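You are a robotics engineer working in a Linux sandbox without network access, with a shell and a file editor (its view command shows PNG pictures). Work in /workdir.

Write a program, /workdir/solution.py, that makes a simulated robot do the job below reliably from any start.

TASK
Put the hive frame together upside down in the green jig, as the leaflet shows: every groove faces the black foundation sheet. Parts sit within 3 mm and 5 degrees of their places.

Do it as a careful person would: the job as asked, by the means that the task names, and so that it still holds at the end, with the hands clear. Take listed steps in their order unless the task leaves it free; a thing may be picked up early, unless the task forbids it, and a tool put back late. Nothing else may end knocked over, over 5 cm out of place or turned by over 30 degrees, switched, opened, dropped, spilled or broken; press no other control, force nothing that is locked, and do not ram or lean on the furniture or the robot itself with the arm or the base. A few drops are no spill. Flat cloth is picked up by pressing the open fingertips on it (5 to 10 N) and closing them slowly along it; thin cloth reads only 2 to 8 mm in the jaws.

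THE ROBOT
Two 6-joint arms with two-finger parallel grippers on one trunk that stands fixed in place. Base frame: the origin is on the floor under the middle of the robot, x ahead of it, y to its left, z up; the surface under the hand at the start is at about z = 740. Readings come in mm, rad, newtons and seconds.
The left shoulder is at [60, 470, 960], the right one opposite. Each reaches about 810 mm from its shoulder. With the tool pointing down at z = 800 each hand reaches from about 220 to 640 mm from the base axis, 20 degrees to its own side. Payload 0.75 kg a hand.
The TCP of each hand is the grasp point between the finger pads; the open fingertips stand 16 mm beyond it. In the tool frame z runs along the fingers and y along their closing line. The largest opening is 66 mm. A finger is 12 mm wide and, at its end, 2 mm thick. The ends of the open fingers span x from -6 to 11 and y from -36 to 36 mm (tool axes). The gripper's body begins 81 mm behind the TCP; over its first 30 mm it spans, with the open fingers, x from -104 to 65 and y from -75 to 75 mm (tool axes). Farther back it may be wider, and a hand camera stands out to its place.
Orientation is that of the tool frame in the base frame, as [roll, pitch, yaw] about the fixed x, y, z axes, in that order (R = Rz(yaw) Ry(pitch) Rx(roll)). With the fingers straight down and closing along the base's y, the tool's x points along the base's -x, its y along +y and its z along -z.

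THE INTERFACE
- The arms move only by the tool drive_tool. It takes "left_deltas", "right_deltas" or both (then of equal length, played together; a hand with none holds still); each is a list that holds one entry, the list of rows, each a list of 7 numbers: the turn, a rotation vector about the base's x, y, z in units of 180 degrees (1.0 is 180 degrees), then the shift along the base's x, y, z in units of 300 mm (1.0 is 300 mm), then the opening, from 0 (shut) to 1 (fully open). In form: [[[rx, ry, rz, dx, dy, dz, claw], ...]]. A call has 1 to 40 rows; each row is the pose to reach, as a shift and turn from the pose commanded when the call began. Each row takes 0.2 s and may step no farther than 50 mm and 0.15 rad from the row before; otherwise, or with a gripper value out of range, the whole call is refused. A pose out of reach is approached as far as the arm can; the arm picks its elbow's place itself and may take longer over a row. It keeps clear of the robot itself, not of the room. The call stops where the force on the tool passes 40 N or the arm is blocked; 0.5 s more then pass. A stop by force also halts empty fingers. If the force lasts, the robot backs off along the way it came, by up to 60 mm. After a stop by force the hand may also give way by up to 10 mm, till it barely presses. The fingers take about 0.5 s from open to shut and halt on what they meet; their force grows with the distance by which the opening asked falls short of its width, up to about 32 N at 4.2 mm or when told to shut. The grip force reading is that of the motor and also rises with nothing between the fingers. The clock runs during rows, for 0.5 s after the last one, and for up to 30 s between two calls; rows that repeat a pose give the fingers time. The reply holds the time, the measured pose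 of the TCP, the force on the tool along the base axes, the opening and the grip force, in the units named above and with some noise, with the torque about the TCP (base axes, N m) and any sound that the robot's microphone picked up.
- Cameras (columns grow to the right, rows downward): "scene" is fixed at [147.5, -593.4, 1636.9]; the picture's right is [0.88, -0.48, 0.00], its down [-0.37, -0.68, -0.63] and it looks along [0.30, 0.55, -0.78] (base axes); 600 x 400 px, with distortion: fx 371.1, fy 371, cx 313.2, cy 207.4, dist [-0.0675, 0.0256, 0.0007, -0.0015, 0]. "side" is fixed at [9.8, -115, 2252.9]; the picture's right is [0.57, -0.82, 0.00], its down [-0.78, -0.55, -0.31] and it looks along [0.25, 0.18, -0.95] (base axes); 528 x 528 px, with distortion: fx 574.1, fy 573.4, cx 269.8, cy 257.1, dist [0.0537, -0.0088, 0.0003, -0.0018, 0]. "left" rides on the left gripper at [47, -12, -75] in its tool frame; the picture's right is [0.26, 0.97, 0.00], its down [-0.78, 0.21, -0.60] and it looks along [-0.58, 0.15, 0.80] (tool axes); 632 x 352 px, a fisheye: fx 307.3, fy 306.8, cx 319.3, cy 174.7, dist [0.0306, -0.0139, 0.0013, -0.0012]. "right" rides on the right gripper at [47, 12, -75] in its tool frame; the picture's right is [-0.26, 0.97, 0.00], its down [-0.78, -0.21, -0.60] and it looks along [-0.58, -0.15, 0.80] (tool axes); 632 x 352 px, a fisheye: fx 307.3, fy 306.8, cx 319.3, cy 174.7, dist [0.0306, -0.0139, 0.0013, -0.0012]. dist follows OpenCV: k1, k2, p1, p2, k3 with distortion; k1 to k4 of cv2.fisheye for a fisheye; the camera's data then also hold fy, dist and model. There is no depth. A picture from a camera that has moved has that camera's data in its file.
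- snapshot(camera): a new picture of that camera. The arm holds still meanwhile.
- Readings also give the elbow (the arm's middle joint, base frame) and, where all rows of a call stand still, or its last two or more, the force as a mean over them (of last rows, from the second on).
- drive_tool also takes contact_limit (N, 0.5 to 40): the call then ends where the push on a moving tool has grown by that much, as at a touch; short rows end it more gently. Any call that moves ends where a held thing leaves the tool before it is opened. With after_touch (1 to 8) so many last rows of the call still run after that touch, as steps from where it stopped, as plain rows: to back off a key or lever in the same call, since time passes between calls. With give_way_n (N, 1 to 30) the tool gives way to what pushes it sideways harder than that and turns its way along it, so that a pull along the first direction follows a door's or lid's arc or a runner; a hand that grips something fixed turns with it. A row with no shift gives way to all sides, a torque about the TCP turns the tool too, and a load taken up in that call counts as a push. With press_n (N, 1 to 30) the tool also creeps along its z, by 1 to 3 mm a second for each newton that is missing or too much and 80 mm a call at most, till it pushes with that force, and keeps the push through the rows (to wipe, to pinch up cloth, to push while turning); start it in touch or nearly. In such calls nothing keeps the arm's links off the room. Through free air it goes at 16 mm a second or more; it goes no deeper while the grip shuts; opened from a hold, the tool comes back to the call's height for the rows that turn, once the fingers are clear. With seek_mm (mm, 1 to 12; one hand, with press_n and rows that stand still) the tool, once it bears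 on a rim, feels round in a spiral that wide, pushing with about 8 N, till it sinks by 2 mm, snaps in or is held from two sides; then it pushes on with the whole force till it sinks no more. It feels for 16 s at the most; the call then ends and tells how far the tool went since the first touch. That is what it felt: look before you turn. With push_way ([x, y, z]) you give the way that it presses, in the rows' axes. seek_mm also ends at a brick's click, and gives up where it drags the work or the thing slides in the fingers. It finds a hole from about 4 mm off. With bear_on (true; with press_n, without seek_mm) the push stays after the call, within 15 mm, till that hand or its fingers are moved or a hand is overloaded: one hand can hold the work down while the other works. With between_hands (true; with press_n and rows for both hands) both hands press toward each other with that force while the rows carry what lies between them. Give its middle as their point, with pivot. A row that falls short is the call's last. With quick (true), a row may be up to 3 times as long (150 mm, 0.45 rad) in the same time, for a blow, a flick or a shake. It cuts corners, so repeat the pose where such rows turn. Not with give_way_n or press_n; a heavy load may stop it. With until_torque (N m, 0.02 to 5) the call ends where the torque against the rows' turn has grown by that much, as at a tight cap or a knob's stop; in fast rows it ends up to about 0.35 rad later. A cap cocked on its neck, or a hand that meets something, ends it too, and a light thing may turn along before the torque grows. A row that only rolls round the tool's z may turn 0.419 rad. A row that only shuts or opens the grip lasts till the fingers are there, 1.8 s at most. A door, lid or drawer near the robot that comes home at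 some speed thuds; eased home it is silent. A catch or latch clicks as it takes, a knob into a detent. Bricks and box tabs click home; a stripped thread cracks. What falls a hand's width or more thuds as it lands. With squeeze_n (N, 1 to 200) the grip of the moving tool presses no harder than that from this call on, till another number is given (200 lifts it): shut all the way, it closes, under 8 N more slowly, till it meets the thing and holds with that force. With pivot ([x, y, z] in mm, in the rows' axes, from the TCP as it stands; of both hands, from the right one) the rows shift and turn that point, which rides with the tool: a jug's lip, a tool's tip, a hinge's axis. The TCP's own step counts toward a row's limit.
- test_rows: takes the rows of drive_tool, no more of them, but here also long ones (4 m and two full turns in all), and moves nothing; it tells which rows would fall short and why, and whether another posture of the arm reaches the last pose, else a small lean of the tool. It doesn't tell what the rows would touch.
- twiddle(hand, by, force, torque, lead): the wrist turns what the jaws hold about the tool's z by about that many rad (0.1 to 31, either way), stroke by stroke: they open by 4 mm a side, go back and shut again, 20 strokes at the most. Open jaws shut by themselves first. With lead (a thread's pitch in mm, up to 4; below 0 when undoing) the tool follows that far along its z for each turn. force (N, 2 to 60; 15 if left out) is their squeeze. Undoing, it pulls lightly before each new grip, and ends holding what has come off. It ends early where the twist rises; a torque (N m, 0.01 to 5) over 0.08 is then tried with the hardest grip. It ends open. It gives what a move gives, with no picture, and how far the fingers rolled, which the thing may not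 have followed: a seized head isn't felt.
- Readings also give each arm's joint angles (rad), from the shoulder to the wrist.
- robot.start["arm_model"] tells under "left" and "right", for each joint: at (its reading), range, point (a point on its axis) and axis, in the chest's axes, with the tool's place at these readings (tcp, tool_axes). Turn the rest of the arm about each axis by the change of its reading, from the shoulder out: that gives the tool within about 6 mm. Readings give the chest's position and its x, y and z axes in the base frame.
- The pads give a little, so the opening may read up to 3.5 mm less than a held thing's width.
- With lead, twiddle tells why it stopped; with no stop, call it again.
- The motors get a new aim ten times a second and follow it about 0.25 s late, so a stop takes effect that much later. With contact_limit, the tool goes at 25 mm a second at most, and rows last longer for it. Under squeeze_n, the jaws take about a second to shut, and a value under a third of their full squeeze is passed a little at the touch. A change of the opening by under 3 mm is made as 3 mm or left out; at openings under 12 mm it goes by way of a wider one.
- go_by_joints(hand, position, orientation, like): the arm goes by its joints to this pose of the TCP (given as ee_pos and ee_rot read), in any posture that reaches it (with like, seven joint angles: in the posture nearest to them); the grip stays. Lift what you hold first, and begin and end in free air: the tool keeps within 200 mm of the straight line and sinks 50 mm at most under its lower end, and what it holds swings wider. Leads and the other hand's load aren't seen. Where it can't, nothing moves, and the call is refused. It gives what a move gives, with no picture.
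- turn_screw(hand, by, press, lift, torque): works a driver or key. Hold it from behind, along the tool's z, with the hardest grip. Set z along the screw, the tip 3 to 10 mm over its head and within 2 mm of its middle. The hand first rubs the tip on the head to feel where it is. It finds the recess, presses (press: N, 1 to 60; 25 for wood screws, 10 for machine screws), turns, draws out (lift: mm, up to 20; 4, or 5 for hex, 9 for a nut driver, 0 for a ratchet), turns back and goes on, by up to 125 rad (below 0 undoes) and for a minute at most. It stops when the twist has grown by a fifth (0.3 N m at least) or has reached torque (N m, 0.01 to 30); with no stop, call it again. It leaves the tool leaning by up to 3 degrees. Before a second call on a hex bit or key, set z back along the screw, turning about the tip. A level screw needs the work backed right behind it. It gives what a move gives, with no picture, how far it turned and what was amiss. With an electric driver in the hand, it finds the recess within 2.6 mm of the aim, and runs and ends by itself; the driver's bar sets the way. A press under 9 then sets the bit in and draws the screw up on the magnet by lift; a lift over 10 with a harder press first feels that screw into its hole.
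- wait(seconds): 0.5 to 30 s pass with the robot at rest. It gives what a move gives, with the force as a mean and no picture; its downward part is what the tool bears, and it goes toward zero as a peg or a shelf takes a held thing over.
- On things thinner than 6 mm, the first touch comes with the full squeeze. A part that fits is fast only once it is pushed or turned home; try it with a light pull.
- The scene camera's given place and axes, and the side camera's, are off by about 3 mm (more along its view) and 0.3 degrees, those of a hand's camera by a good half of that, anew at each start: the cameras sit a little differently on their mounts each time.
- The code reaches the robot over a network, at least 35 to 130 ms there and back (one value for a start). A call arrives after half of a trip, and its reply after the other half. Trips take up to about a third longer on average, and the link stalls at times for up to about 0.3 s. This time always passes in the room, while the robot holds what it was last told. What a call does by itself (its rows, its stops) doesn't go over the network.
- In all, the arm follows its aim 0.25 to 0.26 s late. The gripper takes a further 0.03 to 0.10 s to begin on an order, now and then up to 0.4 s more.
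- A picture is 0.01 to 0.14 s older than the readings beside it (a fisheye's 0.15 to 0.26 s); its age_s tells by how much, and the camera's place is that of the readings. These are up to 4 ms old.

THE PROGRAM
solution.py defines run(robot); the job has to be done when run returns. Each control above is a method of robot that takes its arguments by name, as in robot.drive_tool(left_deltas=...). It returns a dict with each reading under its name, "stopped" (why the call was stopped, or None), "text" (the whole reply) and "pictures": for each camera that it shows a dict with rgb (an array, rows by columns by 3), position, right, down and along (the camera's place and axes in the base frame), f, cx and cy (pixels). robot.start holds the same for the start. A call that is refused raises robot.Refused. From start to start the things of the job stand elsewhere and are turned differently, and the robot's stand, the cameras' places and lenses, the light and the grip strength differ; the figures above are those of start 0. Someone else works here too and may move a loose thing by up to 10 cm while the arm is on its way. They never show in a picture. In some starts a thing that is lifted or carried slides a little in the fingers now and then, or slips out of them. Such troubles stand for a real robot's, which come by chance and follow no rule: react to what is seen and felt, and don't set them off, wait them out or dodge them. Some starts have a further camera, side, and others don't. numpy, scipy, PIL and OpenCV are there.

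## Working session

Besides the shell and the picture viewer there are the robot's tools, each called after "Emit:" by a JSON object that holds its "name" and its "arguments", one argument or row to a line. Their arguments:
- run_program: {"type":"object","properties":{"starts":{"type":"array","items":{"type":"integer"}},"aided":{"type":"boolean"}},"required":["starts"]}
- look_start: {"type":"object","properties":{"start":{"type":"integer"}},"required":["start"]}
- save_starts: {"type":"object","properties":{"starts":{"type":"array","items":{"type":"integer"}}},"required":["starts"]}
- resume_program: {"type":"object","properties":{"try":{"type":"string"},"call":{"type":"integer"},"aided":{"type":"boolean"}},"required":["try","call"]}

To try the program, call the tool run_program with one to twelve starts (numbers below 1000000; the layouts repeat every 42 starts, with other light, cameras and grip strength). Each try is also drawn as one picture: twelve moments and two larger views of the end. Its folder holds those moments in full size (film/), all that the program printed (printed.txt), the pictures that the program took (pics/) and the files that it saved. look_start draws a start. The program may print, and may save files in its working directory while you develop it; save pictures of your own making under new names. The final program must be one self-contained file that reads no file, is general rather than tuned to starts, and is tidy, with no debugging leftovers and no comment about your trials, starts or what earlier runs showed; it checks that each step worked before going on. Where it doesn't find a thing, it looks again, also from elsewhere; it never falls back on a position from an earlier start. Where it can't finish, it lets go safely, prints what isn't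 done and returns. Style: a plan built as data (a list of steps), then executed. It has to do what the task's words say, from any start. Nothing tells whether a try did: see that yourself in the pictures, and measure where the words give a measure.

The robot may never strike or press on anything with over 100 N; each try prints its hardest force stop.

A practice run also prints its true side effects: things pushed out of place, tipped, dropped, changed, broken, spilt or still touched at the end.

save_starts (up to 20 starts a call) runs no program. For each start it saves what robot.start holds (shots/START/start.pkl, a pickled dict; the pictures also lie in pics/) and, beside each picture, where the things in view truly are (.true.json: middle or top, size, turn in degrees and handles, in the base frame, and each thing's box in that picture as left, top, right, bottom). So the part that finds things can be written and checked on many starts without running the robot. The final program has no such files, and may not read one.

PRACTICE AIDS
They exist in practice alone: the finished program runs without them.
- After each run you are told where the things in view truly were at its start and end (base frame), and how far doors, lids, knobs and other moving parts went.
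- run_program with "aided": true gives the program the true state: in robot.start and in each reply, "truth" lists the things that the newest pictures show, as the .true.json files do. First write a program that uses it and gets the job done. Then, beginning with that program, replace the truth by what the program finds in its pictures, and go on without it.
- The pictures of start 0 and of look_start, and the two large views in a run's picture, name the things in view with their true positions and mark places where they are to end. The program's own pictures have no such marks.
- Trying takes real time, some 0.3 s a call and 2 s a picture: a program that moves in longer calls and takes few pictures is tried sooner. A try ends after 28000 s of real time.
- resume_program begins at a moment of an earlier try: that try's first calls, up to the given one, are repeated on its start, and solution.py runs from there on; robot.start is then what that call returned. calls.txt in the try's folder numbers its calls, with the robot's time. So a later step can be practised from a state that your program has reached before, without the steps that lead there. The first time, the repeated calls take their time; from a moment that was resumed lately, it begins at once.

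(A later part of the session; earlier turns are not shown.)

```bash
cd /workdir && cat src/c_vision.py src/d_belief.py
```

```text
# ---------------------------------------------------------------------------------------------------------------------
# Pictures

def sigmoid(x):
    return 1 / (1 + np.exp(-np.clip(x, -30, 30)))


def sample(image, uv):
    """The image's values at the pixel positions uv."""
    flat = uv.reshape(len(uv), -1, 2).astype(np.float32)
    values = cv2.remap(image, flat[..., 0], flat[..., 1], cv2.INTER_LINEAR, borderMode=cv2.BORDER_REPLICATE)
    return values.reshape(uv.shape[:-1] + image.shape[2:])


class Lens:
    def __init__(self, data):
        self.size = np.array(data["rgb"].shape[1::-1])
        self.focal, self.centre = np.array([data["f"], data["fy"]]), np.array([data["cx"], data["cy"]])
        self.k, self.fisheye = np.array(data["dist"], float), data["model"] == "fisheye"

    def project(self, points):
        k = self.k
        if self.fisheye:
            r = norm(points[..., :2]) + 1e-9
            angle = np.minimum(np.arctan2(r, points[..., Z]), 1.5)
            flat = points[..., :2] * (angle * np.polyval(np.r_[k[3::-1], 1], angle ** 2) / r)[..., None]
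        else:
            x, y = (np.clip(points[..., i] / np.maximum(points[..., Z], 1e-3), -1.5, 1.5) for i in (X, Y))
            r2 = x * x + y * y
            gain = 1 + r2 * (k[0] + r2 * (k[1] + r2 * k[4]))
            flat = np.stack([x * gain + 2 * k[2] * x * y + k[3] * (r2 + 2 * x * x),
                             y * gain + k[2] * (r2 + 2 * y * y) + 2 * k[3] * x * y], -1)
        return flat * self.focal + self.centre

    def rays(self, uv):
        flat = (uv - self.centre) / self.focal
        if self.fisheye:
            angle = r = norm(flat) + 1e-9
            for _ in range(5):
                angle = r / np.polyval(np.r_[self.k[3::-1], 1], angle ** 2)
            return np.concatenate([flat * (np.sin(angle) / r)[..., None], np.cos(angle)[..., None]], -1)
        rays = np.concatenate([flat, np.ones(flat.shape[:-1] + (1,))], -1)
        for _ in range(8):
            rays[..., :2] += (uv - self.project(rays)) / self.focal
        return unit(rays)

    def shows(self, uv, border=4):
        return ((uv > border) & (uv < self.size - 1 - border)).all(-1)

    def pixels(self, step):
        return np.stack(np.meshgrid(*(np.arange(step // 2, n, step) for n in self.size)), -1)


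def camera_pose(data):
    U, _, V = np.linalg.svd(np.array([data["right"], data["down"], data["along"]]).T)
    return pose(data["position"], U @ V)


class Picture:
    """An image with a map for each colour, judged against the grey of the table."""

    def __init__(self, data, camera, balls, grey=None):
        self.lens, self.balls = Lens(data), balls
        self.smooth = cv2.GaussianBlur(data["rgb"].astype(np.float32), (0, 0), 0.65)
        red, green, blue = np.moveaxis(np.log(self.smooth + 6), -1, 0)
        tones = np.stack([red - green, green - blue, green], -1)
        self.grey = self._table_grey(tones, camera, grey)
        redder, yellower, lighter = np.moveaxis(tones - self.grey, -1, 0)
        green = sigmoid((-redder - 0.17) / 0.04) * sigmoid((yellower - 0.1) / 0.05)
        brown = sigmoid((redder - 0.21) / 0.04) * sigmoid((yellower - 0.2) / 0.05) * sigmoid((lighter + 1.25) / 0.1)
        rest = (1 - green) * (1 - brown)
        pale = rest * np.maximum(sigmoid((yellower - 0.13) / 0.03) * sigmoid((lighter + 0.5) / 0.1),
                                 sigmoid((lighter - 0.42) / 0.05))
        self.maps = np.stack([green, brown, pale, rest * sigmoid((-lighter - 0.62) / 0.1)], -1).astype(np.float32)

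    def _table_grey(self, tones, camera, before):
        """The commonest dull tone among the pixels that look at the table."""
        uv = self.lens.pixels(5).reshape(-1, 2)
        rays = self.lens.rays(uv)
        down = rays @ camera[:3, :3].T
        depth = (TABLE_Z - camera[Z, 3]) / np.minimum(down[:, Z], -1e-3)
        x, y, _ = (camera[:3, 3] + down * depth[:, None]).T
        uv = uv[(x > 220) & (x < 700) & (np.abs(y) < 520) & ~behind_balls(rays * depth[:, None], self.balls, 6)]
        colours = self.smooth[uv[:, 1], uv[:, 0]]
        tones = tones[uv[:, 1], uv[:, 0]][(colours.min(1) > 45) & (colours.max(1) < 235)]
        grey = np.array([0.04, 0.04, 4.8]) if before is None else before
        for radius in (0.2, 0.15, 0.1, 0.08, 0.06) if before is None else (0.06, 0.05):
            like = (norm(tones[:, :2] - grey[:2]) < radius) & ((before is None) | (np.abs(tones[:, 2] - grey[2]) < 0.4))
            if like.sum() > 150:
                grey = np.median(tones[like], 0)
        return grey

    def sees(self, points, scene=()):
        """Which points, given in the camera's frame, are in plain view."""
        seen = self.lens.shows(self.lens.project(points)) & (points[:, Z] > 5)
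        seen[seen] = ~behind_balls(points[seen], self.balls)
        seen[seen] = cast(scene, unit(points[seen]))[0] > norm(points[seen]) - 0.4
        return seen


# ---------------------------------------------------------------------------------------------------------------------
# Fitting a shape to a picture. Poses are those of the thing in the camera's frame.

Outline = namedtuple("Outline", "points outward colour crease length")
Fit = namedtuple("Fit", "pose information pull noise seen matched filled")
PALE_BLOOM = 0.3


def outline(picture, shape, T, others):
    """The shape's edges in view, each with its outward direction in the picture and the colour on its inner side."""
    lens, scene = picture.lens, [(shape, T)] + others
    seen = picture.sees(apply(T, shape.points), scene)
    points = shape.points[seen]
    uv = lens.project(apply(T, points))
    along = lens.project(apply(T, points + shape.tangents[seen])) - uv
    outward = unit(along)[:, ::-1] * [1, -1]
    (_, colour_a, normal_a, thing_a), (_, colour_b, normal_b, thing_b) = (
        cast(scene, lens.rays(uv + side * outward)) for side in (-1.2, 1.2))
    outward[thing_a != 0] *= -1
    crease = colour_a == colour_b
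    keep = ((thing_a == 0) | (thing_b == 0)) & (norm(along) > 0.15) & ~(crease & ((normal_a * normal_b).sum(1) > 0.9))
    return Outline(*(a[keep] for a in (points, outward, np.where(thing_a == 0, colour_a, colour_b), crease, norm(along))))


def pixel_jacobian(lens, T, points):
    """How the pixels of a thing's points move with its twist."""
    seen = apply(T, points)
    by_point = np.stack([lens.project(seen + 0.01 * axis) - lens.project(seen) for axis in T[:3, :3].T], -1) * 100
    return by_point @ point_jacobian(points)


def rough_fit(picture, edges, T, covariance, rng):
    """The likely pose whose outline best has the thing's colour inside and not outside, by sampling."""
    some = rng.permutation(np.flatnonzero(~edges.crease))[:160]
    points, outward, colour = edges.points[some], edges.outward[some], edges.colour[some]
    values, axes = np.linalg.eigh(covariance)
    root = axes * np.sqrt(np.maximum(values, 0))
    to_pixels = pixel_jacobian(picture.lens, T, points) @ root
    mean, scatter = np.zeros(6), np.eye(6) * 1.4
    for _ in range(7):
        width = np.sqrt(((to_pixels @ scatter) ** 2).sum((1, 2)).mean())
        if width < 1.5:
            break
        blur = float(np.clip(0.3 * width, 1, 8))
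        maps = cv2.GaussianBlur(picture.maps, (0, 0), blur)
        tries = mean + np.vstack([np.zeros(6), rng.normal(size=(500, 6)) @ scatter.T])
        uv = picture.lens.project(apply(T @ twist(tries @ root.T), points))
        contrast = sample(maps, uv - (1.5 + blur) * outward) - sample(maps, uv + (1.5 + blur) * outward)
        score = (contrast[:, np.arange(len(some)), colour] * picture.lens.shows(uv)).mean(1)
        best = tries[np.argsort((tries ** 2).sum(1) / 2 - 60 * score)[:24]]
        mean = best[:8].mean(0)
        scatter = np.linalg.cholesky(1.3 * np.cov(best.T) + 0.04 * scatter @ scatter.T)
    return T @ twist(root @ mean)


def find_edges(picture, edges, uv, reach):
    """For each edge point: the offset to the picture's edge, the trust in it, and whether its colour lies inside."""
    steps = np.arange(-reach - 3, reach + 3.01, 0.5)
    line = uv[:, None] + steps[:, None] * edges.outward[:, None]
    beside = edges.outward[:, None, ::-1] * [1, -1]
    profile = sum(sample(picture.smooth, line + k * beside) for k in (-1, 0, 1)) / 3
    slope = np.pad(norm(profile[:, 2:] - profile[:, :-2]), ((0, 0), (1, 1)))
    row = np.arange(len(uv))
    own = sample(picture.maps, line)[row, :, edges.colour]
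    inner, outer = (own[:, :-12] + own[:, 2:-10]) / 2, (own[:, 10:-2] + own[:, 12:]) / 2
    likely = np.where(edges.crease[:, None], 0, np.clip(inner - outer, 0, 1))
    if reach <= 3:
        likely = np.maximum(likely, 0.4 * inner)
    here = slope[:, 6:-6]
    peak = (here >= slope[:, 5:-7]) & (here > slope[:, 7:-5]) & (here > 4)
    score = peak * likely * here / (here + 10) * np.exp(-0.5 * (steps[6:-6] / reach) ** 2)
    k = score.argmax(1)
    a, b, c = (slope[row, k + 6 + d] for d in (-2, 0, 2))
    offset = steps[k + 6] + np.clip(0.5 * (a - c) / np.minimum(a - 2 * b + c, -1e-3), -0.5, 0.5)
    trust = np.where(score[row, k] > 0.15, score[row, k], 0)
    return offset, trust, inner[:, 2 * reach]


def fit_shape(picture, shape, guess, covariance, others, rng):
    """Fit the shape near the guessed pose. None if too little of it is in view."""
    T, edges = guess, outline(picture, shape, guess, others)
    if (~edges.crease).sum() < 12:
        return None
    T = rough_fit(picture, edges, T, covariance, rng)
    prior = np.linalg.inv(covariance + spread(1e-4, 0.02))
    for stage, reach in enumerate((6, 5, 4, 3, 3, 2, 2)):
        if stage in (0, 3):
            edges = outline(picture, shape, T, others)
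            if (~edges.crease).sum() < 12:
                return None
        offset, trust, inside = find_edges(picture, edges, picture.lens.project(apply(T, edges.points)), reach)
        bloom = ~edges.crease * 1.0
        offset -= PALE_BLOOM * bloom * (edges.colour == PALE)
        weight = trust / (1 + (4 * offset / reach) ** 2) ** 2 * np.minimum(edges.length, 1) * (2 / reach) ** 2
        J = np.einsum("ni,nij->nj", edges.outward, pixel_jacobian(picture.lens, T, edges.points))
        # All outlines may look a little too wide or too narrow; that common offset is eliminated.
        J = np.column_stack([J, bloom, offset])
        sums = J.T @ (J * weight[:, None])
        sums -= np.outer(sums[6], sums[6]) / (sums[6, 6] + 1 / 0.3 ** 2)
        information, pull = sums[:6, :6], sums[:6, 7]
        step = np.linalg.solve(information + prior, pull - prior @ untwist(inv(guess) @ T))
        T, pull = T @ twist(step), pull - information @ step
    rim = ~edges.crease
    matched = (trust > 0) & (np.abs(offset) < 1.2)
    centre = edges.points.mean(0)
    sight = centre - inv(T)[:3, 3]
    noise = spread(0.003, 0.1 + norm(sight) * np.array([0.0006, 0.0006, 0.004]),
                   pose(centre, frame_along(sight, [0.31, 0.57, 0.76])))
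    return Fit(T, information, pull, noise, np.minimum(edges.length, 1)[rim].sum(), matched[rim].mean(),
               inside[rim].mean())


def is_sound(fit):
    return fit is not None and fit.filled > 0.55 and fit.matched > 0.5


def surprise(fit, guess, covariance):
    """The squared distance, in standard deviations, between a fit and the guess."""
    H = fit.information
    pull = fit.pull - H @ untwist(inv(fit.pose) @ guess)
    return pull @ np.linalg.pinv(H + H @ (covariance + fit.noise) @ H, 1e-12, hermitian=True) @ pull


def groove_evidence(picture, shape, groove, T, others):
    """Above zero if the picture shows the groove on the face where the pose T has it, below if on the other."""
    along = np.eye(3)[groove.along]
    across = np.cross(along, groove.facing)
    for side in (1, -1):
        face = side * groove.facing
        line = shape.middle + face * (shape.high - shape.middle + 0.1) + np.outer(
            np.linspace(-groove.half_length, groove.half_length, 30), along)
        line, normal, sideways = apply(T, line), T[:3, :3] @ face, T[:3, :3] @ across
        strips = line[:, None] + np.outer([-7, -1.5, 0, 1.5, 7], sideways)
        uv = picture.lens.project(strips)
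        seen = picture.sees(strips.reshape(-1, 3), others).reshape(-1, 5).all(1)
        seen &= (unit(line) @ normal < -0.3) & (norm(uv[:, 0] - uv[:, 4]) > 10)
        if seen.sum() >= 6:
            light = np.log(sample(picture.smooth, uv[seen]).mean(-1) + 6)
            contrast = np.median(light[:, [0, 4]].min(1) - light[:, 1:4].min(1))
            return side * float(np.clip(contrast / 0.09 - 1, -1, 1))
    return 0.0


def search_table(views, members, known, count=1, cell=5.0):
    """The places on the table where a group of (shape, pose) best matches the colours in the (picture, camera) views.

    What the known things explain does not count. Gives (score up to 1, pose of the group) for the best places.
    """
    corners = np.vstack([apply(T, shape.grid(1e3)) for shape, T in members])
    low, high = corners.min(0) - 15, corners.max(0) + 15
    step = max(5.0, np.sqrt((high - low)[:2].prod() / 900))
    above = box(np.arange(low[X], high[X], step), np.arange(low[Y], high[Y], step), (500,))
    depth, colour, _, _ = cast(members, np.tile(-UP, (len(above), 1)), above)
    colours = sorted(set(colour) - {-1})
    marks = [(above[colour == c] - np.outer(depth[colour == c], UP), c, 1.0) for c in colours]
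    tall = [(shape, T) for shape, T in members if np.ptp(apply(T, shape.grid(1e3))[:, Z]) > 100]
    marks += [(apply(T, 0.8 * shape.grid(16) + 0.2 * shape.middle), shape.colours[0], 1 / len(tall)) for shape, T in tall]
    level = min(20.0, corners[:, Z].max()) * 0.7
    marks += [(above[colour != c] * [1, 1, 0] + level * UP, c, -1.0) for c in colours]
    xs, ys = np.arange(200, 950, cell), np.arange(-640, 640, cell)
    layers, evidence = {}, []
    for picture, camera in views:
        uv = picture.lens.pixels(4)
        rays = picture.lens.rays(uv.reshape(-1, 2))
        free = ~behind_balls(rays * 2000, picture.balls)
        explained = cast([(shape, inv(camera) @ T) for shape, T in known], rays)[1]
        masks = np.column_stack([free] + [explained != c for c in range(4)]).reshape(uv.shape[:2] + (5,))
        masks = cv2.resize(cv2.erode(masks.astype(np.float32), np.ones((2, 2))), tuple(picture.lens.size))
        evidence.append((picture.lens, inv(camera), masks[..., 0].copy(), picture.maps * masks[..., 1:]))

    def layer(z):
        if z not in layers:
            points, total, seen_by = box(xs, ys, (TABLE_Z + z,)), 0, 0.3
            for lens, to_camera, free, maps in evidence:
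                local = apply(to_camera, points).reshape(len(xs), len(ys), 3)
                uv = lens.project(local)
                seen = (lens.shows(uv) * (local[..., Z] > 5) * sample(free, uv))[..., None]
                total, seen_by = total + seen * sample(maps, uv), seen_by + seen
            layers[z] = (total / seen_by).astype(np.float32)
        return layers[z]

    size = int(norm(np.maximum(-low, high)[:2]) / cell) + 2
    yaws = np.arange(0, 2 * np.pi, np.pi / 36)
    scores = np.zeros((len(yaws), len(xs), len(ys)), np.float32)
    for points, c, weight in marks:
        points = points[np.linspace(0, len(points) - 1, min(len(points), 110)).astype(int)]
        heights = np.where(points[:, Z] < 30, np.round(points[:, Z] / 10) * 10, np.round(points[:, Z] / 20) * 20)
        padded = {z: np.pad(layer(z)[..., c], size) * np.float32(weight / len(points)) for z in set(heights)}
        for score, yaw in zip(scores, yaws):
            for (i, j), z in zip(np.round((points @ about(Z, yaw).T)[:, :2] / cell).astype(int) + size, heights):
                score += padded[z][i:i + len(xs), j:j + len(ys)]
    found = []
    for _ in range(count):
        k, i, j = np.unravel_index(scores.argmax(), scores.shape)
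        found.append((scores[k, i, j] / sum(max(weight, 0) for _, _, weight in marks),
                      pose((xs[i], ys[j], TABLE_Z), about(Z, yaws[k]))))
        scores[:, max(i - 8, 0):i + 9, max(j - 8, 0):j + 9] = -1
    return found


# ---------------------------------------------------------------------------------------------------------------------
# What is known: a Kalman filter over the arms' errors, the cameras' mounts and the things' poses

class Belief:
    """Each frame hangs on a parent (or the room) by a fixed pose and an uncertain twist."""

    WOBBLE = spread(0.003, 0.5)

    def __init__(self, frames):
        names = [(hand, part) for hand in HANDS for part in ("offset", "sag")] + list(HANDS) + list(frames)
        self.slot = {name: slice(6 * k, 6 * k + 6) for k, name in enumerate(names)}
        self.x, self.P = np.zeros(6 * len(names)), np.zeros((6 * len(names),) * 2)
        self.anchor, self.joints = {}, {}
        for hand in HANDS:
            self.loosen((hand, "offset"), np.diag([0.025, 0.025, 0.03, 0.04, 0.04, 0.04]) ** 2)
            self.loosen((hand, "sag"), np.diag([0, 0.005, 0.008, 0.02, 0.02, 0]) ** 2)
            self.reset(hand, np.eye(4), self.WOBBLE)

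    def reset(self, name, T, covariance, parent=None):
        slot = self.slot[name]
        self.anchor[name] = (parent, T)
        self.x[slot] = self.P[slot] = self.P[:, slot] = 0
        self.loosen(name, covariance)

    def loosen(self, name, covariance):
        self.P[self.slot[name], self.slot[name]] += covariance

    def set_joints(self, hand, q):
        """Take new readings; the part of the arm's error that has no model is forgotten as the arm moves."""
        travel = norm(q - self.joints.get(hand, q))
        keep, slot = np.exp(-travel / 0.5), self.slot[hand]
        self.joints[hand] = q
        self.x[slot] *= keep
        self.P[slot] *= keep
        self.P[:, slot] *= keep
        self.loosen(hand, (1 - keep ** 2) * self.WOBBLE)

    def joint_error(self, hand, q):
        return self.x[self.slot[hand, "offset"]] + self.x[self.slot[hand, "sag"]] * gravity_lever(hand, q)

    def true_joints(self, hand):
        return self.joints[hand] + self.joint_error(hand, self.joints[hand])

    def joints_for(self, hand, T):
        """The true joint angles that put the tool at T."""
        return inverse(hand, T @ inv(twist(self.x[self.slot[hand]])))

    def frame(self, name):
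        """A frame's pose, and how its twist depends on the state."""
        T, B = np.eye(4), np.zeros((6, len(self.x)))
        if name is None:
            return T, B
        parent, local = self.anchor[name]
        if name in HANDS:
            q = self.true_joints(name)
            T, J = forward(name, q), jacobian(name, q)
            B[:, self.slot[name, "offset"]], B[:, self.slot[name, "sag"]] = J, J * gravity_lever(name, q)
        else:
            T, B = self.frame(parent)
        local = local @ twist(self.x[self.slot[name]])
        B = adjoint(inv(local)) @ B
        B[:, self.slot[name]] += np.eye(6)
        return T @ local, B

    def pose(self, name):
        return self.frame(name)[0]

    def _between(self, base, name):
        (base_pose, base_B), (T, B) = self.frame(base), self.frame(name)
        T = inv(base_pose) @ T
        return T, B - adjoint(inv(T)) @ base_B

    def relative(self, base, name):
        """The pose of one frame in another, and the covariance of its twist."""
        T, B = self._between(base, name)
        return T, B @ self.P @ B.T

    def doubt(self, base, name, points):
        """Covariances, along the room's axes, of where points of one frame lie relative to another."""
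        J = self.pose(name)[:3, :3] @ point_jacobian(points)
        return J @ self.relative(base, name)[1] @ J.transpose(0, 2, 1)

    def hang(self, name, parent):
        """Let a frame ride on another parent from now on."""
        T, B = self._between(parent, name)
        change = np.eye(len(self.x))
        change[self.slot[name]] = B
        self.P = change @ self.P @ change.T
        self.anchor[name], self.x[self.slot[name]] = (parent, T), 0

    def shift(self, name, change):
        """Move a frame by a known amount, given in its own axes."""
        parent, local = self.anchor[name]
        slot, A = self.slot[name], adjoint(inv(change))
        self.anchor[name] = (parent, local @ twist(self.x[slot]) @ change)
        self.x[slot] = 0
        self.P[slot] = A @ self.P[slot]
        self.P[:, slot] = self.P[:, slot] @ A.T

    def update(self, base, name, measured, information, pull=np.zeros(6), noise=np.zeros((6, 6))):
        """Take in a measurement of one frame's pose in another."""
        before = self.x.copy()
        for _ in range(3):
            T, B = self._between(base, name)
            miss = untwist(inv(measured) @ T) + B @ (before - self.x)
            gain = self.P @ B.T @ np.linalg.inv(np.eye(6) + information @ (B @ self.P @ B.T + noise))
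            self.x = before + gain @ (pull - information @ miss)
        self.P -= gain @ information @ B @ self.P
        self.P = (self.P + self.P.T) / 2
```

```bash
cd /workdir && cat src/e_plan.py src/f_robot.py
```

```text
# ---------------------------------------------------------------------------------------------------------------------
# Searching for paths, grasps, hand-overs and views. Joint angles here are true ones, not readings.

JOINT_WEIGHT = np.array([1.0, 1.0, 0.8, 0.4, 0.4, 0.25])
STAND_OFF, LEAD_IN, PATH_GAP = 50.0, 16.0, 18.0
HAND_OVER_COST, DROP_COST = 1.2, 0.035


def travel(a, b):
    return norm((a - b) * JOINT_WEIGHT)


def joint_line(hand, a, b, step):
    """Evenly spaced postures after a up to b, such that the tool moves by about `step` from one to the next."""
    T = forward(hand, np.linspace(a, b, 9))
    moves = untwist(inv(T[:-1]) @ T[1:])
    count = 8 * max(norm(moves[:, 3:]).max(), 260 * norm(moves[:, :3]).max()) / step
    return np.linspace(a, b, int(count) + 2)[1:]


def find_path(hand, start, goal, on_tool, solids, others, rng):
    """Postures to pass on the way to the goal, clear of the solids and the other balls; None if there is no way."""
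    def clearance(q):
        balls = arm_balls(hand, q, on_tool)
        return balls[..., :3], np.minimum(gaps(balls, solids), ball_gaps(balls, others) - 10)

    ends, end_gaps = clearance(np.array([start, goal]))

    def is_free(a, b):
        centres, gap = clearance(joint_line(hand, a, b, 16))
        allowed = (end_gaps[:, None] - 1.5 + 0.2 * norm(centres - ends[:, None])).min(0)
        return (gap >= np.minimum(allowed, PATH_GAP)).all()

    if is_free(start, goal):
        return [goal]
    vias = []
    for T in forward(hand, np.array([start, goal])):
        inward = unit((shoulder(hand) - T[:3, 3]) * [1, 1, 0])
        shifts = [up * UP + back * inward for up in (0, 40, 110, 190) for back in (0, 50, 130)][1:]
        vias += [inverse(hand, pose(shifts) @ T), inverse(hand, T @ lift([-50, -120]))]
    mixed = start + (goal - start) * rng.uniform(0, 1, (40, 6))
    mixed += rng.normal(size=(40, 6)) * [0.3, 0.25, 0.3, 0.3, 0.3, 0.3] + [0, -0.35, 0.1, 0, 0, 0]
    vias = np.vstack(vias + [mixed])
    vias = vias[np.isfinite(strain(vias))]
    nodes = np.vstack([start, goal, vias[clearance(vias)[1].min(1) > 6]])
    lengths, checked = travel(nodes[:, None], nodes) + 0.15, set()
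    for _ in range(250):
        distances, before = dijkstra(lengths, indices=1, return_predecessors=True)
        if not np.isfinite(distances[0]):
            break
        route = [0]
        while route[-1] != 1:
            route.append(before[route[-1]])
        for i, j in zip(route, route[1:]):
            if (i, j) not in checked and not is_free(nodes[i], nodes[j]):
                lengths[i, j] = lengths[j, i] = np.inf
                break
            checked.add((i, j))
        else:
            return list(nodes[route[1:]])
    return None


def stroke_cost(hand, stops, widths, solids):
    """What it costs to pass stacks of tool poses (stop, candidate) with the fingers just open around the widths."""
    q = inverse(hand, stops)
    strains = strain(q)
    cost = (strains.max(0) + strains.mean(0)) / 2
    cost[np.abs(np.diff(q, axis=0)).max((0, 2)) > 0.9] = np.inf
    for width in np.unique(widths):
        on_tool = gripper_balls(width + FINGER_ROOM)
        bulky = np.arange(len(on_tool) + 8) >= len(on_tool) - len(BODY_BALLS)
        tightest = np.full(len(cost), 40.0)
        for stop in q:
            some = np.isfinite(cost) & (widths == width) & (tightest > 0)
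            gap = gaps(arm_balls(hand, stop[some], on_tool), solids) - np.where(bulky, 5, 1)
            tightest[some] = np.minimum(tightest[some], gap.min(1))
        cost += np.where(tightest > 0, np.clip(1 - tightest / 7, 0, 1) ** 2, np.inf)
    return cost


def grasp_stops(tools, rise):
    """Backed off, at the part, and raised with it."""
    return np.stack([tools @ lift(-STAND_OFF), tools @ lift(-0.4 * STAND_OFF), tools]
                    + [lift(rise * share) @ tools for share in (0.25, 0.6, 1)])


def placing_costs(hand, kind, seat, grasps, solids):
    """For each grasp: the cost of the best way to seat the part, with its symmetry's index and its drop."""
    best = np.full((len(grasps.cost), 3), np.inf)
    for drop in kind.drops:
        for k, symmetry in enumerate(kind.symmetries):
            some = np.flatnonzero(best[:, 0] > DROP_COST * drop + 0.3)
            stops = grasp_stops(lift(drop) @ seat @ symmetry @ grasps.tool[some], kind.gates[0] + LEAD_IN - drop)
            cost = stroke_cost(hand, stops, grasps.width[some], solids) + DROP_COST * drop
            better = cost < best[some, 0]
            best[some[better], 0], best[some[better], 1:] = cost[better], (k, drop)
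    return best.T


def varied_best(grasps, cost, count=70):
    """The cheapest grasps, leaving out those that are much like a cheaper one; the given cost is added to theirs."""
    total = grasps.cost + cost
    order = np.argsort(total)[:np.isfinite(total).sum()]
    tools = grasps.tool[order]
    key = np.round(np.hstack([tools[:, :3, 3] / 18, tools[:, :3, Z] * 2.5, tools[:, :3, X] * 0.7])) + 0.0
    order = order[np.sort(np.unique(key, axis=0, return_index=True)[1])[:count]]
    return Grasps(grasps.tool[order], grasps.width[order], total[order])


def gripper_gap(giver, taker):
    """How near two grippers on one part come while one arrives and the other leaves."""
    balls = [moved(g.tool @ lift([0, -22, -STAND_OFF]), gripper_balls(g.width + FINGER_ROOM)) for g in (giver, taker)]
    return min(ball_gaps(balls[0], balls[1][0]).min(), ball_gaps(balls[1][1:], balls[0][0]).min())


def find_meeting(hand, giver, taker, shape, now, solids, rng):
    """A pose for the part at which the other hand can take it over, with its cost; None if there is none."""
    count = 2500
    turns = Rotation.random(count, random_state=rng).as_matrix()
    middles = rng.uniform((330, -130, 900), (470, 130, 1100), (count, 3))
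    T = pose(middles, turns) @ pose(-shape.middle)
    cost, postures = 0.002 * (middles[:, Z] - 900), []
    for name, grasp in ((hand, giver), (OTHER[hand], taker)):
        tools = T @ grasp.tool
        q = inverse(name, np.stack([tools, tools @ lift(-STAND_OFF)]))
        twisting = np.abs((np.cross(middles - tools[:, :3, 3], UP) * tools[:, :3, Y]).sum(1))
        cost += strain(q).sum(0) + 0.25 * travel(q[0], now[name]) + 0.006 * twisting
        cost[np.abs(q[0] - q[1]).max(1) > 0.7] = np.inf
        postures.append((name, q, gripper_balls(FULL_OPENING)))
    for k in np.argsort(cost)[:min(25, np.isfinite(cost).sum())]:
        a, b = (arm_balls(name, q[:, k], on_tool) for name, q, on_tool in postures)
        part = moved(T[k], part_balls(shape))
        apart = min(ball_gaps(a[:, -8:], b).min(), ball_gaps(b[:, -8:], a).min())
        if apart > 20 and min(gaps(balls, solids).min() for balls in (a, b, part)) > 25:
            return cost[k], T[k]
    return None


def find_hand_over(hand, givers, takers, shape, now, solids, rng):
    """The cheapest (cost, giver, taker, pose of the part) among the grasps of this hand and of the other."""
    facing = givers.tool[:, :3, Z] @ takers.tool[:, :3, Z].T
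    costs = givers.cost[:, None] + takers.cost + HAND_OVER_COST + 0.8 * np.maximum(facing, 0)
    best, meetings = (np.inf, None, None, None), 0
    for i, j in zip(*np.unravel_index(np.argsort(costs, axis=None)[:2500], costs.shape)):
        if costs[i, j] > best[0] - 0.2 or meetings == 14:
            break
        giver, taker = pick_out(givers, i), pick_out(takers, j)
        gap = gripper_gap(giver, taker)
        cost = costs[i, j] + 0.05 * max(0, 26 - gap)
        if gap > 12 and cost < best[0] - 0.1:
            meetings += 1
            meeting = find_meeting(hand, giver, taker, shape, now, solids, rng)
            if meeting and cost + 0.3 * meeting[0] < best[0]:
                best = (cost + 0.3 * meeting[0], giver, taker, meeting[1])
    return best


def part_balls(shape):
    points = shape.grid(24)
    return np.column_stack([points, np.full(len(points), 2.0)])


Sight = namedtuple("Sight", "points doubts distance facing", defaults=((120, 280), None))


def doubts_after(sight, eyes, seen):
    """The covariances of the sight's points after a picture from each of the eyes."""
    lines = sight.points - eyes[:, None]
    across = np.eye(3) - unit(lines)[..., None] * unit(lines)[..., None, :]
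    sharpness = seen / (0.1 + 0.0014 * norm(lines)) ** 2
    return np.linalg.inv(np.linalg.inv(sight.doubts + 1e-3 * np.eye(3)) + across * sharpness[..., None, None])


def doubt_size(doubts):
    """Root mean square deviation; height counts less."""
    return np.sqrt((np.diagonal(doubts, axis1=-2, axis2=-1) @ [1, 1, 0.25]).mean(-1))


def rank_views(hand, lens, mount, sight, now, solids, blockers, keep_off, rng):
    """Postures, best first, from which the hand's camera tells most about the sight's points."""
    count, on_tool = 3000, gripper_balls(FULL_OPENING)
    fingers = moved(inv(mount), finger_balls(FULL_OPENING))
    aims = lens.rays(rng.uniform(lens.size * [0.3, 0.15], lens.size * [0.7, 0.8], (400, 2)))
    aims = aims[~behind_balls(aims * 200, fingers, 9)]
    aims = aims[rng.integers(len(aims), size=count)]
    targets = sight.points[rng.integers(len(sight.points), size=count)]
    targets += rng.integers(2, size=(count, 1)) * (sight.points.mean(0) - targets)
    back = unit(rng.normal(size=(count, 3)))
    back[:, Z] = np.abs(back[:, Z]) + 0.1
    eyes = targets + unit(back) * rng.uniform(*sight.distance, (count, 1))
    turns = frame_along(-back, rng.normal(size=(count, 3))) @ frame_along(aims, [1, 0, 0]).transpose(0, 2, 1)
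    q = np.vstack([now, inverse(hand, pose(eyes, turns) @ inv(mount))])
    q = q[np.isfinite(strain(q))]
    cameras = forward(hand, q) @ mount
    eyes, local = cameras[:, :3, 3], apply(inv(cameras), sight.points)
    seen = lens.shows(lens.project(local), 25) & (local[..., Z] > 20) & ~behind_balls(local, fingers, 6)
    seen &= ~behind_balls(local, moved(inv(cameras), blockers), 4) & ~behind_boxes(eyes, sight.points, solids)
    if sight.facing is not None:
        seen &= np.abs(unit(sight.points - eyes[:, None]) @ sight.facing) > 0.55
    after = doubts_after(sight, eyes, seen)
    cost = np.log(doubt_size(after)) + 0.08 * travel(q, now) + 0.1 * strain(q) + np.where(seen.any(1), 0, np.inf)
    order = np.argsort(cost)[:min(200, np.isfinite(cost).sum())]
    balls = arm_balls(hand, q[order], on_tool)
    order = order[(gaps(balls, solids).min(1) > 22) & (ball_gaps(balls, keep_off).min(1) > 32)]
    return list(zip(q[order], after[order]))


# ---------------------------------------------------------------------------------------------------------------------
# Driving the soft arms

class Arm:
    """Turns wanted joint readings into rows, leading each joint by its sag and by the play that its friction leaves."""

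    PLAY = np.array([0.0045, 0.012, 0.008, 0.002, 0.002, 0.002])
    SAG = np.array([0, 0.0105, 0.0065, 0.02, 0.02, 0])

    def __init__(self, hand):
        self.hand = hand
        self.command, self.in_step = None, False
        self.way, self.trim = np.zeros(6), np.zeros(6)
        self.asked = self.opening = FULL_OPENING

    def lead(self, q):
        return self.way * self.PLAY + self.trim - self.SAG * gravity_lever(self.hand, q)

    def commands(self, now, path):
        """The commands for a path of readings; each joint's play is taken up before it has to move."""
        commands = []
        for q in path:
            way = np.where(np.abs(q - now) > 0.001, np.sign(q - now), self.way)
            turned, self.way = (way != self.way)[:3].any(), way
            if turned and not commands:
                commands.append(now + self.lead(now))
            commands.append(q + self.lead(q))
            now = q
        return np.maximum(commands, [-9, -9, STRAIGHT_ELBOW + 0.12, -9, -9, -9])

    def calls(self, commands):
        """The rows for the commands, call by call, each with the command that it ends at."""
        steps = []
        for a, b in zip([self.command, *commands], commands):
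            steps += list(joint_line(self.hand, a, b, 37))
        for first in range(0, len(steps), 40):
            origin, T = forward(self.hand, self.command), forward(self.hand, np.array(steps[first:first + 40]))
            turns = Rotation.from_matrix(T[:, :3, :3] @ origin[:3, :3].T).as_rotvec() / np.pi
            rows = np.column_stack([turns, (T - origin)[:, :3, 3] / 300, np.full(len(T), self.asked / FULL_OPENING)])
            self.command = steps[first:first + 40][-1]
            yield rows.tolist()


def tool_reading(reply, hand):
    return pose(reply[hand + "_ee_pos"], Rotation.from_euler("xyz", reply[hand + "_ee_rot"]).as_matrix())


class Cell:
    """The robot with what it knows of its work place: moving, looking and gripping."""

    def __init__(self, robot):
        self.robot, self.rng = robot, np.random.default_rng(0)
        pictures = robot.start["pictures"]
        self.fixed_cameras = [name for name in pictures if name not in HANDS]
        self.belief = Belief(list(SHAPES) + [(name, "camera") for name in pictures])
        self.arms = {hand: Arm(hand) for hand in HANDS}
        self.lenses = {name: Lens(data) for name, data in pictures.items()}
        self.mounts, self.greys = {}, {}
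        self.known, self.held, self.grooves = [], {}, {}
        self.surveyed, self.reserved = False, {}
        self.read(robot.start)
        for name, data in pictures.items():
            if name in HANDS:
                self.mounts[name] = inv(tool_reading(robot.start, name)) @ camera_pose(data)
                self.belief.reset((name, "camera"), self.mounts[name], spread(0.003, (1.2, 1.2, 1.8)), name)
            else:
                self.belief.reset((name, "camera"), camera_pose(data), spread(0.005, (3, 3, 6)))

    def read(self, reply):
        for hand, arm in self.arms.items():
            self.belief.set_joints(hand, inverse(hand, tool_reading(reply, hand)))
            arm.opening = reply[hand + "_opening"]

    # The model of the room

    def solids(self, *left_out):
        things = [(self.belief.pose(name), SHAPES[name].boxes) for name in self.known if name not in left_out]
        return [FURNITURE] + things + ([] if self.surveyed else [UNSEEN])

    def balls(self, hand):
        return arm_balls(hand, self.belief.true_joints(hand), gripper_balls(self.arms[hand].opening))

    def load(self, hand):
        """The balls of the gripper and of what it holds."""
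        balls = gripper_balls(max(self.arms[hand].opening, self.arms[hand].asked))
        if hand not in self.held:
            return balls
        return np.vstack([balls, moved(self.in_hand(hand), part_balls(SHAPES[self.held[hand]]))])

    def in_hand(self, hand):
        return self.belief.relative(hand, self.held[hand])[0]

    # Moving

    def drive(self, hand, commands):
        """Send commands; False if the arm was stopped on the way."""
        arm, arrived = self.arms[hand], True
        for rows in arm.calls(commands):
            reply = self.robot.drive_tool(**{hand + "_deltas": [rows]})
            self.read(reply)
            if reply["stopped"] or "out of reach" in reply["text"]:
                arm.command, arm.in_step, arrived = self.belief.joints[hand], False, False
                arm.way, arm.trim = np.zeros(6), np.zeros(6)
                break
        for holder, part in list(self.held.items()):
            if self.arms[holder].opening < 0.3 * KINDS[part].grasps.width.min():
                del self.held[holder]
                self.forget(part)
                raise Setback(f"the {part} left the {holder} hand")
        return arrived

    def follow(self, hand, path, learn=1.0):
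        """Pass true joint angles. What the arm is off by in the end goes into its trim."""
        arm, path = self.arms[hand], np.array(path)
        readings = path - self.belief.joint_error(hand, path)
        if not self.drive(hand, arm.commands(self.belief.joints[hand], [*readings, readings[-1]])):
            raise Setback(f"the {hand} arm was stopped")
        arm.trim = np.clip(arm.trim + learn * (readings[-1] - self.belief.joints[hand]), -0.025, 0.025)

    def get_in_step(self, hand):
        """Make the commanded pose a known one."""
        arm = self.arms[hand]
        if not arm.in_step:
            q = self.belief.joints[hand]
            arm.command = q + arm.lead(q)
            T = forward(hand, arm.command)
            self.read(self.robot.go_by_joints(hand=hand, position=T[:3, 3].tolist(), like=np.insert(q, 2, 0).tolist(),
                                              orientation=Rotation.from_matrix(T[:3, :3]).as_euler("xyz").tolist()))
            arm.in_step = True

    def path_to(self, hand, goal):
        return find_path(hand, self.belief.true_joints(hand), goal, self.load(hand), self.solids(self.held.get(hand)),
                         self.balls(OTHER[hand]), self.rng)

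    def pass_through(self, hand, corners):
        self.get_in_step(hand)
        path = [self.belief.true_joints(hand)]
        for corner in corners:
            path += [*joint_line(hand, path[-1], corner, 26 if hand in self.held else 34), corner]
        self.arms[hand].trim *= 0.3
        self.follow(hand, path[1:], learn=0.7)

    def go(self, hand, goal):
        """Go round all things to a posture; an idle other arm makes way."""
        other = OTHER[hand]
        crowded = ball_gaps(arm_balls(hand, goal, self.load(hand)), self.balls(other)).min() < 45
        if crowded and other not in self.held:
            self.park(other)
        corners = self.path_to(hand, goal)
        if corners is None and other not in self.held:
            self.park(other)
            corners = self.path_to(hand, goal)
        if corners is None:
            raise Setback(f"no way for the {hand} arm")
        self.pass_through(hand, corners)

    def park(self, hand):
        goal = np.array([0.35, -0.2, 1.6, 0.0, 1.4, 0.0])
        corners = self.path_to(hand, goal)
        if corners is None:
            raise Setback(f"no way back for the {hand} arm")
        self.pass_through(hand, corners)

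    def slide(self, hand, T, step=10.0, learn=0.8):
        """Move the tool straight to T."""
        start = self.belief.pose(hand)
        change = untwist(inv(start) @ T)
        count = int(max(norm(change[3:]), 200 * norm(change[:3])) / step) + 1
        path = self.belief.joints_for(hand, start @ twist(np.outer(np.arange(1, count + 1) / count, change)))
        if np.abs(np.diff(np.vstack([self.belief.true_joints(hand), path]), axis=0)).max() > 0.6:
            raise Setback(f"the {hand} arm can't move straight there")
        self.follow(hand, path, learn)

    def settle(self, hand, T, points=np.zeros((1, 3)), tolerance=0.7, weights=(1, 1, 1), tries=6):
        """Bring the tool to T until the given points on it are within the tolerance."""
        for _ in range(tries):
            if norm((apply(self.belief.pose(hand), points) - apply(T, points)) * weights).max() < tolerance:
                break
            self.slide(hand, T)

    def set_opening(self, hand, opening):
        arm = self.arms[hand]
        if opening != arm.asked:
            arm.asked = min(opening, FULL_OPENING)
            self.drive(hand, [arm.command] * 4)

    # Looking

    def snap(self, camera):
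        data = self.robot.snapshot(camera=camera)["pictures"][camera]
        if camera in HANDS:
            self.belief.set_joints(camera, inverse(camera, camera_pose(data) @ inv(self.mounts[camera])))
        return self.develop(camera, data)

    def develop(self, camera, data):
        T = self.belief.pose((camera, "camera"))
        balls = [moved(self.belief.pose(hand), finger_balls(self.arms[hand].opening)) if hand == camera
                 else self.balls(hand) for hand in HANDS]
        picture = Picture(data, T, moved(inv(T), np.vstack(balls)), self.greys.get(camera))
        self.greys[camera] = picture.grey
        return picture

    def scene(self, camera, left_out):
        to_camera = inv(self.belief.pose((camera, "camera")))
        return [(SHAPES[name], to_camera @ self.belief.pose(name)) for name in self.known if name != left_out]

    def slack(self, name, turn, shift):
        """A covariance for how a thing may have slid: between the pads if it is held, else on what it stands on."""
        for hand, part in self.held.items():
            if part == name:
                return spread(turn * np.array([0.15, 1, 0.15]), shift * np.array([1, 0.05, 1]), inv(self.in_hand(hand)))
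        level = pose(SHAPES[name].middle, self.belief.pose(name)[:3, :3].T)
        return spread(turn * np.array([0.4, 0.4, 1]), shift * np.array([1, 1, 0.4]), level)

    def measure(self, camera, picture, name):
        """Fit one thing to a picture. True if it is there, False if it is not, None if the picture doesn't tell."""
        eye, others = (camera, "camera"), self.scene(camera, name)
        guess, covariance = self.belief.relative(eye, name)
        slacks = [0] if name == "jig" else [0, self.slack(name, 0.04, 3), self.slack(name, 0.15, 10)]
        best = None
        for slack in slacks:
            fit = fit_shape(picture, SHAPES[name], guess, covariance + slack, others, self.rng)
            if fit is None and best is None:
                return None
            if fit and (best is None or fit.matched > best[0].matched + 0.08 or not best[2]):
                best = (fit, slack, is_sound(fit) and surprise(fit, guess, covariance + slack) < 30)
            if best[2] and best[0].matched > 0.75:
                break
        fit, slack, sound = best
        if not sound:
            return False if fit.seen > 60 and fit.filled < 0.5 else None
        self.belief.loosen(name, slack)
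        self.belief.update(eye, name, fit.pose, fit.information, fit.pull, fit.noise)
        if name in KINDS and KINDS[name].groove:
            self.weigh_groove(name, groove_evidence(picture, SHAPES[name], KINDS[name].groove, fit.pose, others))
        return True

    def weigh_groove(self, name, evidence):
        """Turn the part over in the model when most pictures have its groove on the other face."""
        self.grooves[name] = self.grooves.get(name, 0) + evidence
        if self.grooves[name] < 0:
            self.belief.shift(name, half_turn(SHAPES[name], KINDS[name].groove.along))
            self.grooves[name] *= -1

    def look(self, camera, names, picture=None):
        picture = picture or self.snap(camera)
        names = [name for name in dict.fromkeys(["jig", *names]) if name in self.known]
        return {name: self.measure(camera, picture, name) for name in names}

    def aim(self, hand, sight):
        """Put the hand's camera where it tells most about the sight; gives the doubts that should then be left."""
        self.set_opening(hand, FULL_OPENING)
        other = self.balls(OTHER[hand])
        keep_off = np.vstack([other, self.reserved.get(OTHER[hand], other)])
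        mount = self.belief.relative(hand, (hand, "camera"))[0]
        now = self.belief.true_joints(hand)
        for q, after in rank_views(hand, self.lenses[hand], mount, sight, now, self.solids(), other, keep_off,
                                   self.rng)[:5]:
            corners = self.path_to(hand, q) if travel(q, now) > 0 else []
            if corners is not None:
                if corners:
                    self.pass_through(hand, corners)
                return after
        return None

    def add(self, name, T, turn, shift):
        """Take a thing as standing at about T; turn and shift are deviations along the room's axes."""
        self.belief.reset(name, T, spread(turn, shift, pose(SHAPES[name].middle, T[:3, :3].T)))
        self.grooves.pop(name, None)
        if name not in self.known:
            self.known.append(name)

    def forget(self, name):
        if name in self.known:
            self.known.remove(name)

    # Gripping

    def grip(self, hand, part, width):
        """Shut the fingers on a part; the pads centre and align it. False if they don't find it."""
        self.set_opening(hand, 0)
        if not max(width - 4, 0.3 * width) < self.arms[hand].opening < width + 2.5:
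            return False
        self.belief.hang(part, hand)
        T, middle = self.belief.relative(hand, part)[0], SHAPES[part].middle
        self.belief.loosen(part, spread((0.04, 0.015, 0.04), (0.7, 3, 0.7), inv(T)))
        normal = T[:3, np.abs(T[Y, :3]).argmax()]
        T = twist(np.r_[np.cross(normal * np.sign(normal[Y]), [0, 1, 0]), 0, 0, 0]) @ T
        T[Y, 3] -= apply(T, [middle])[0, Y]
        to_tool = adjoint(T)
        self.belief.update(hand, part, T, to_tool.T @ np.diag([1, 0, 1, 0, 0, 0] / np.float64(0.012 ** 2)
                                                              + [0, 0, 0, 0, 1 / 0.4 ** 2, 0]) @ to_tool)
        self.held = {hand: part}
        return True
```

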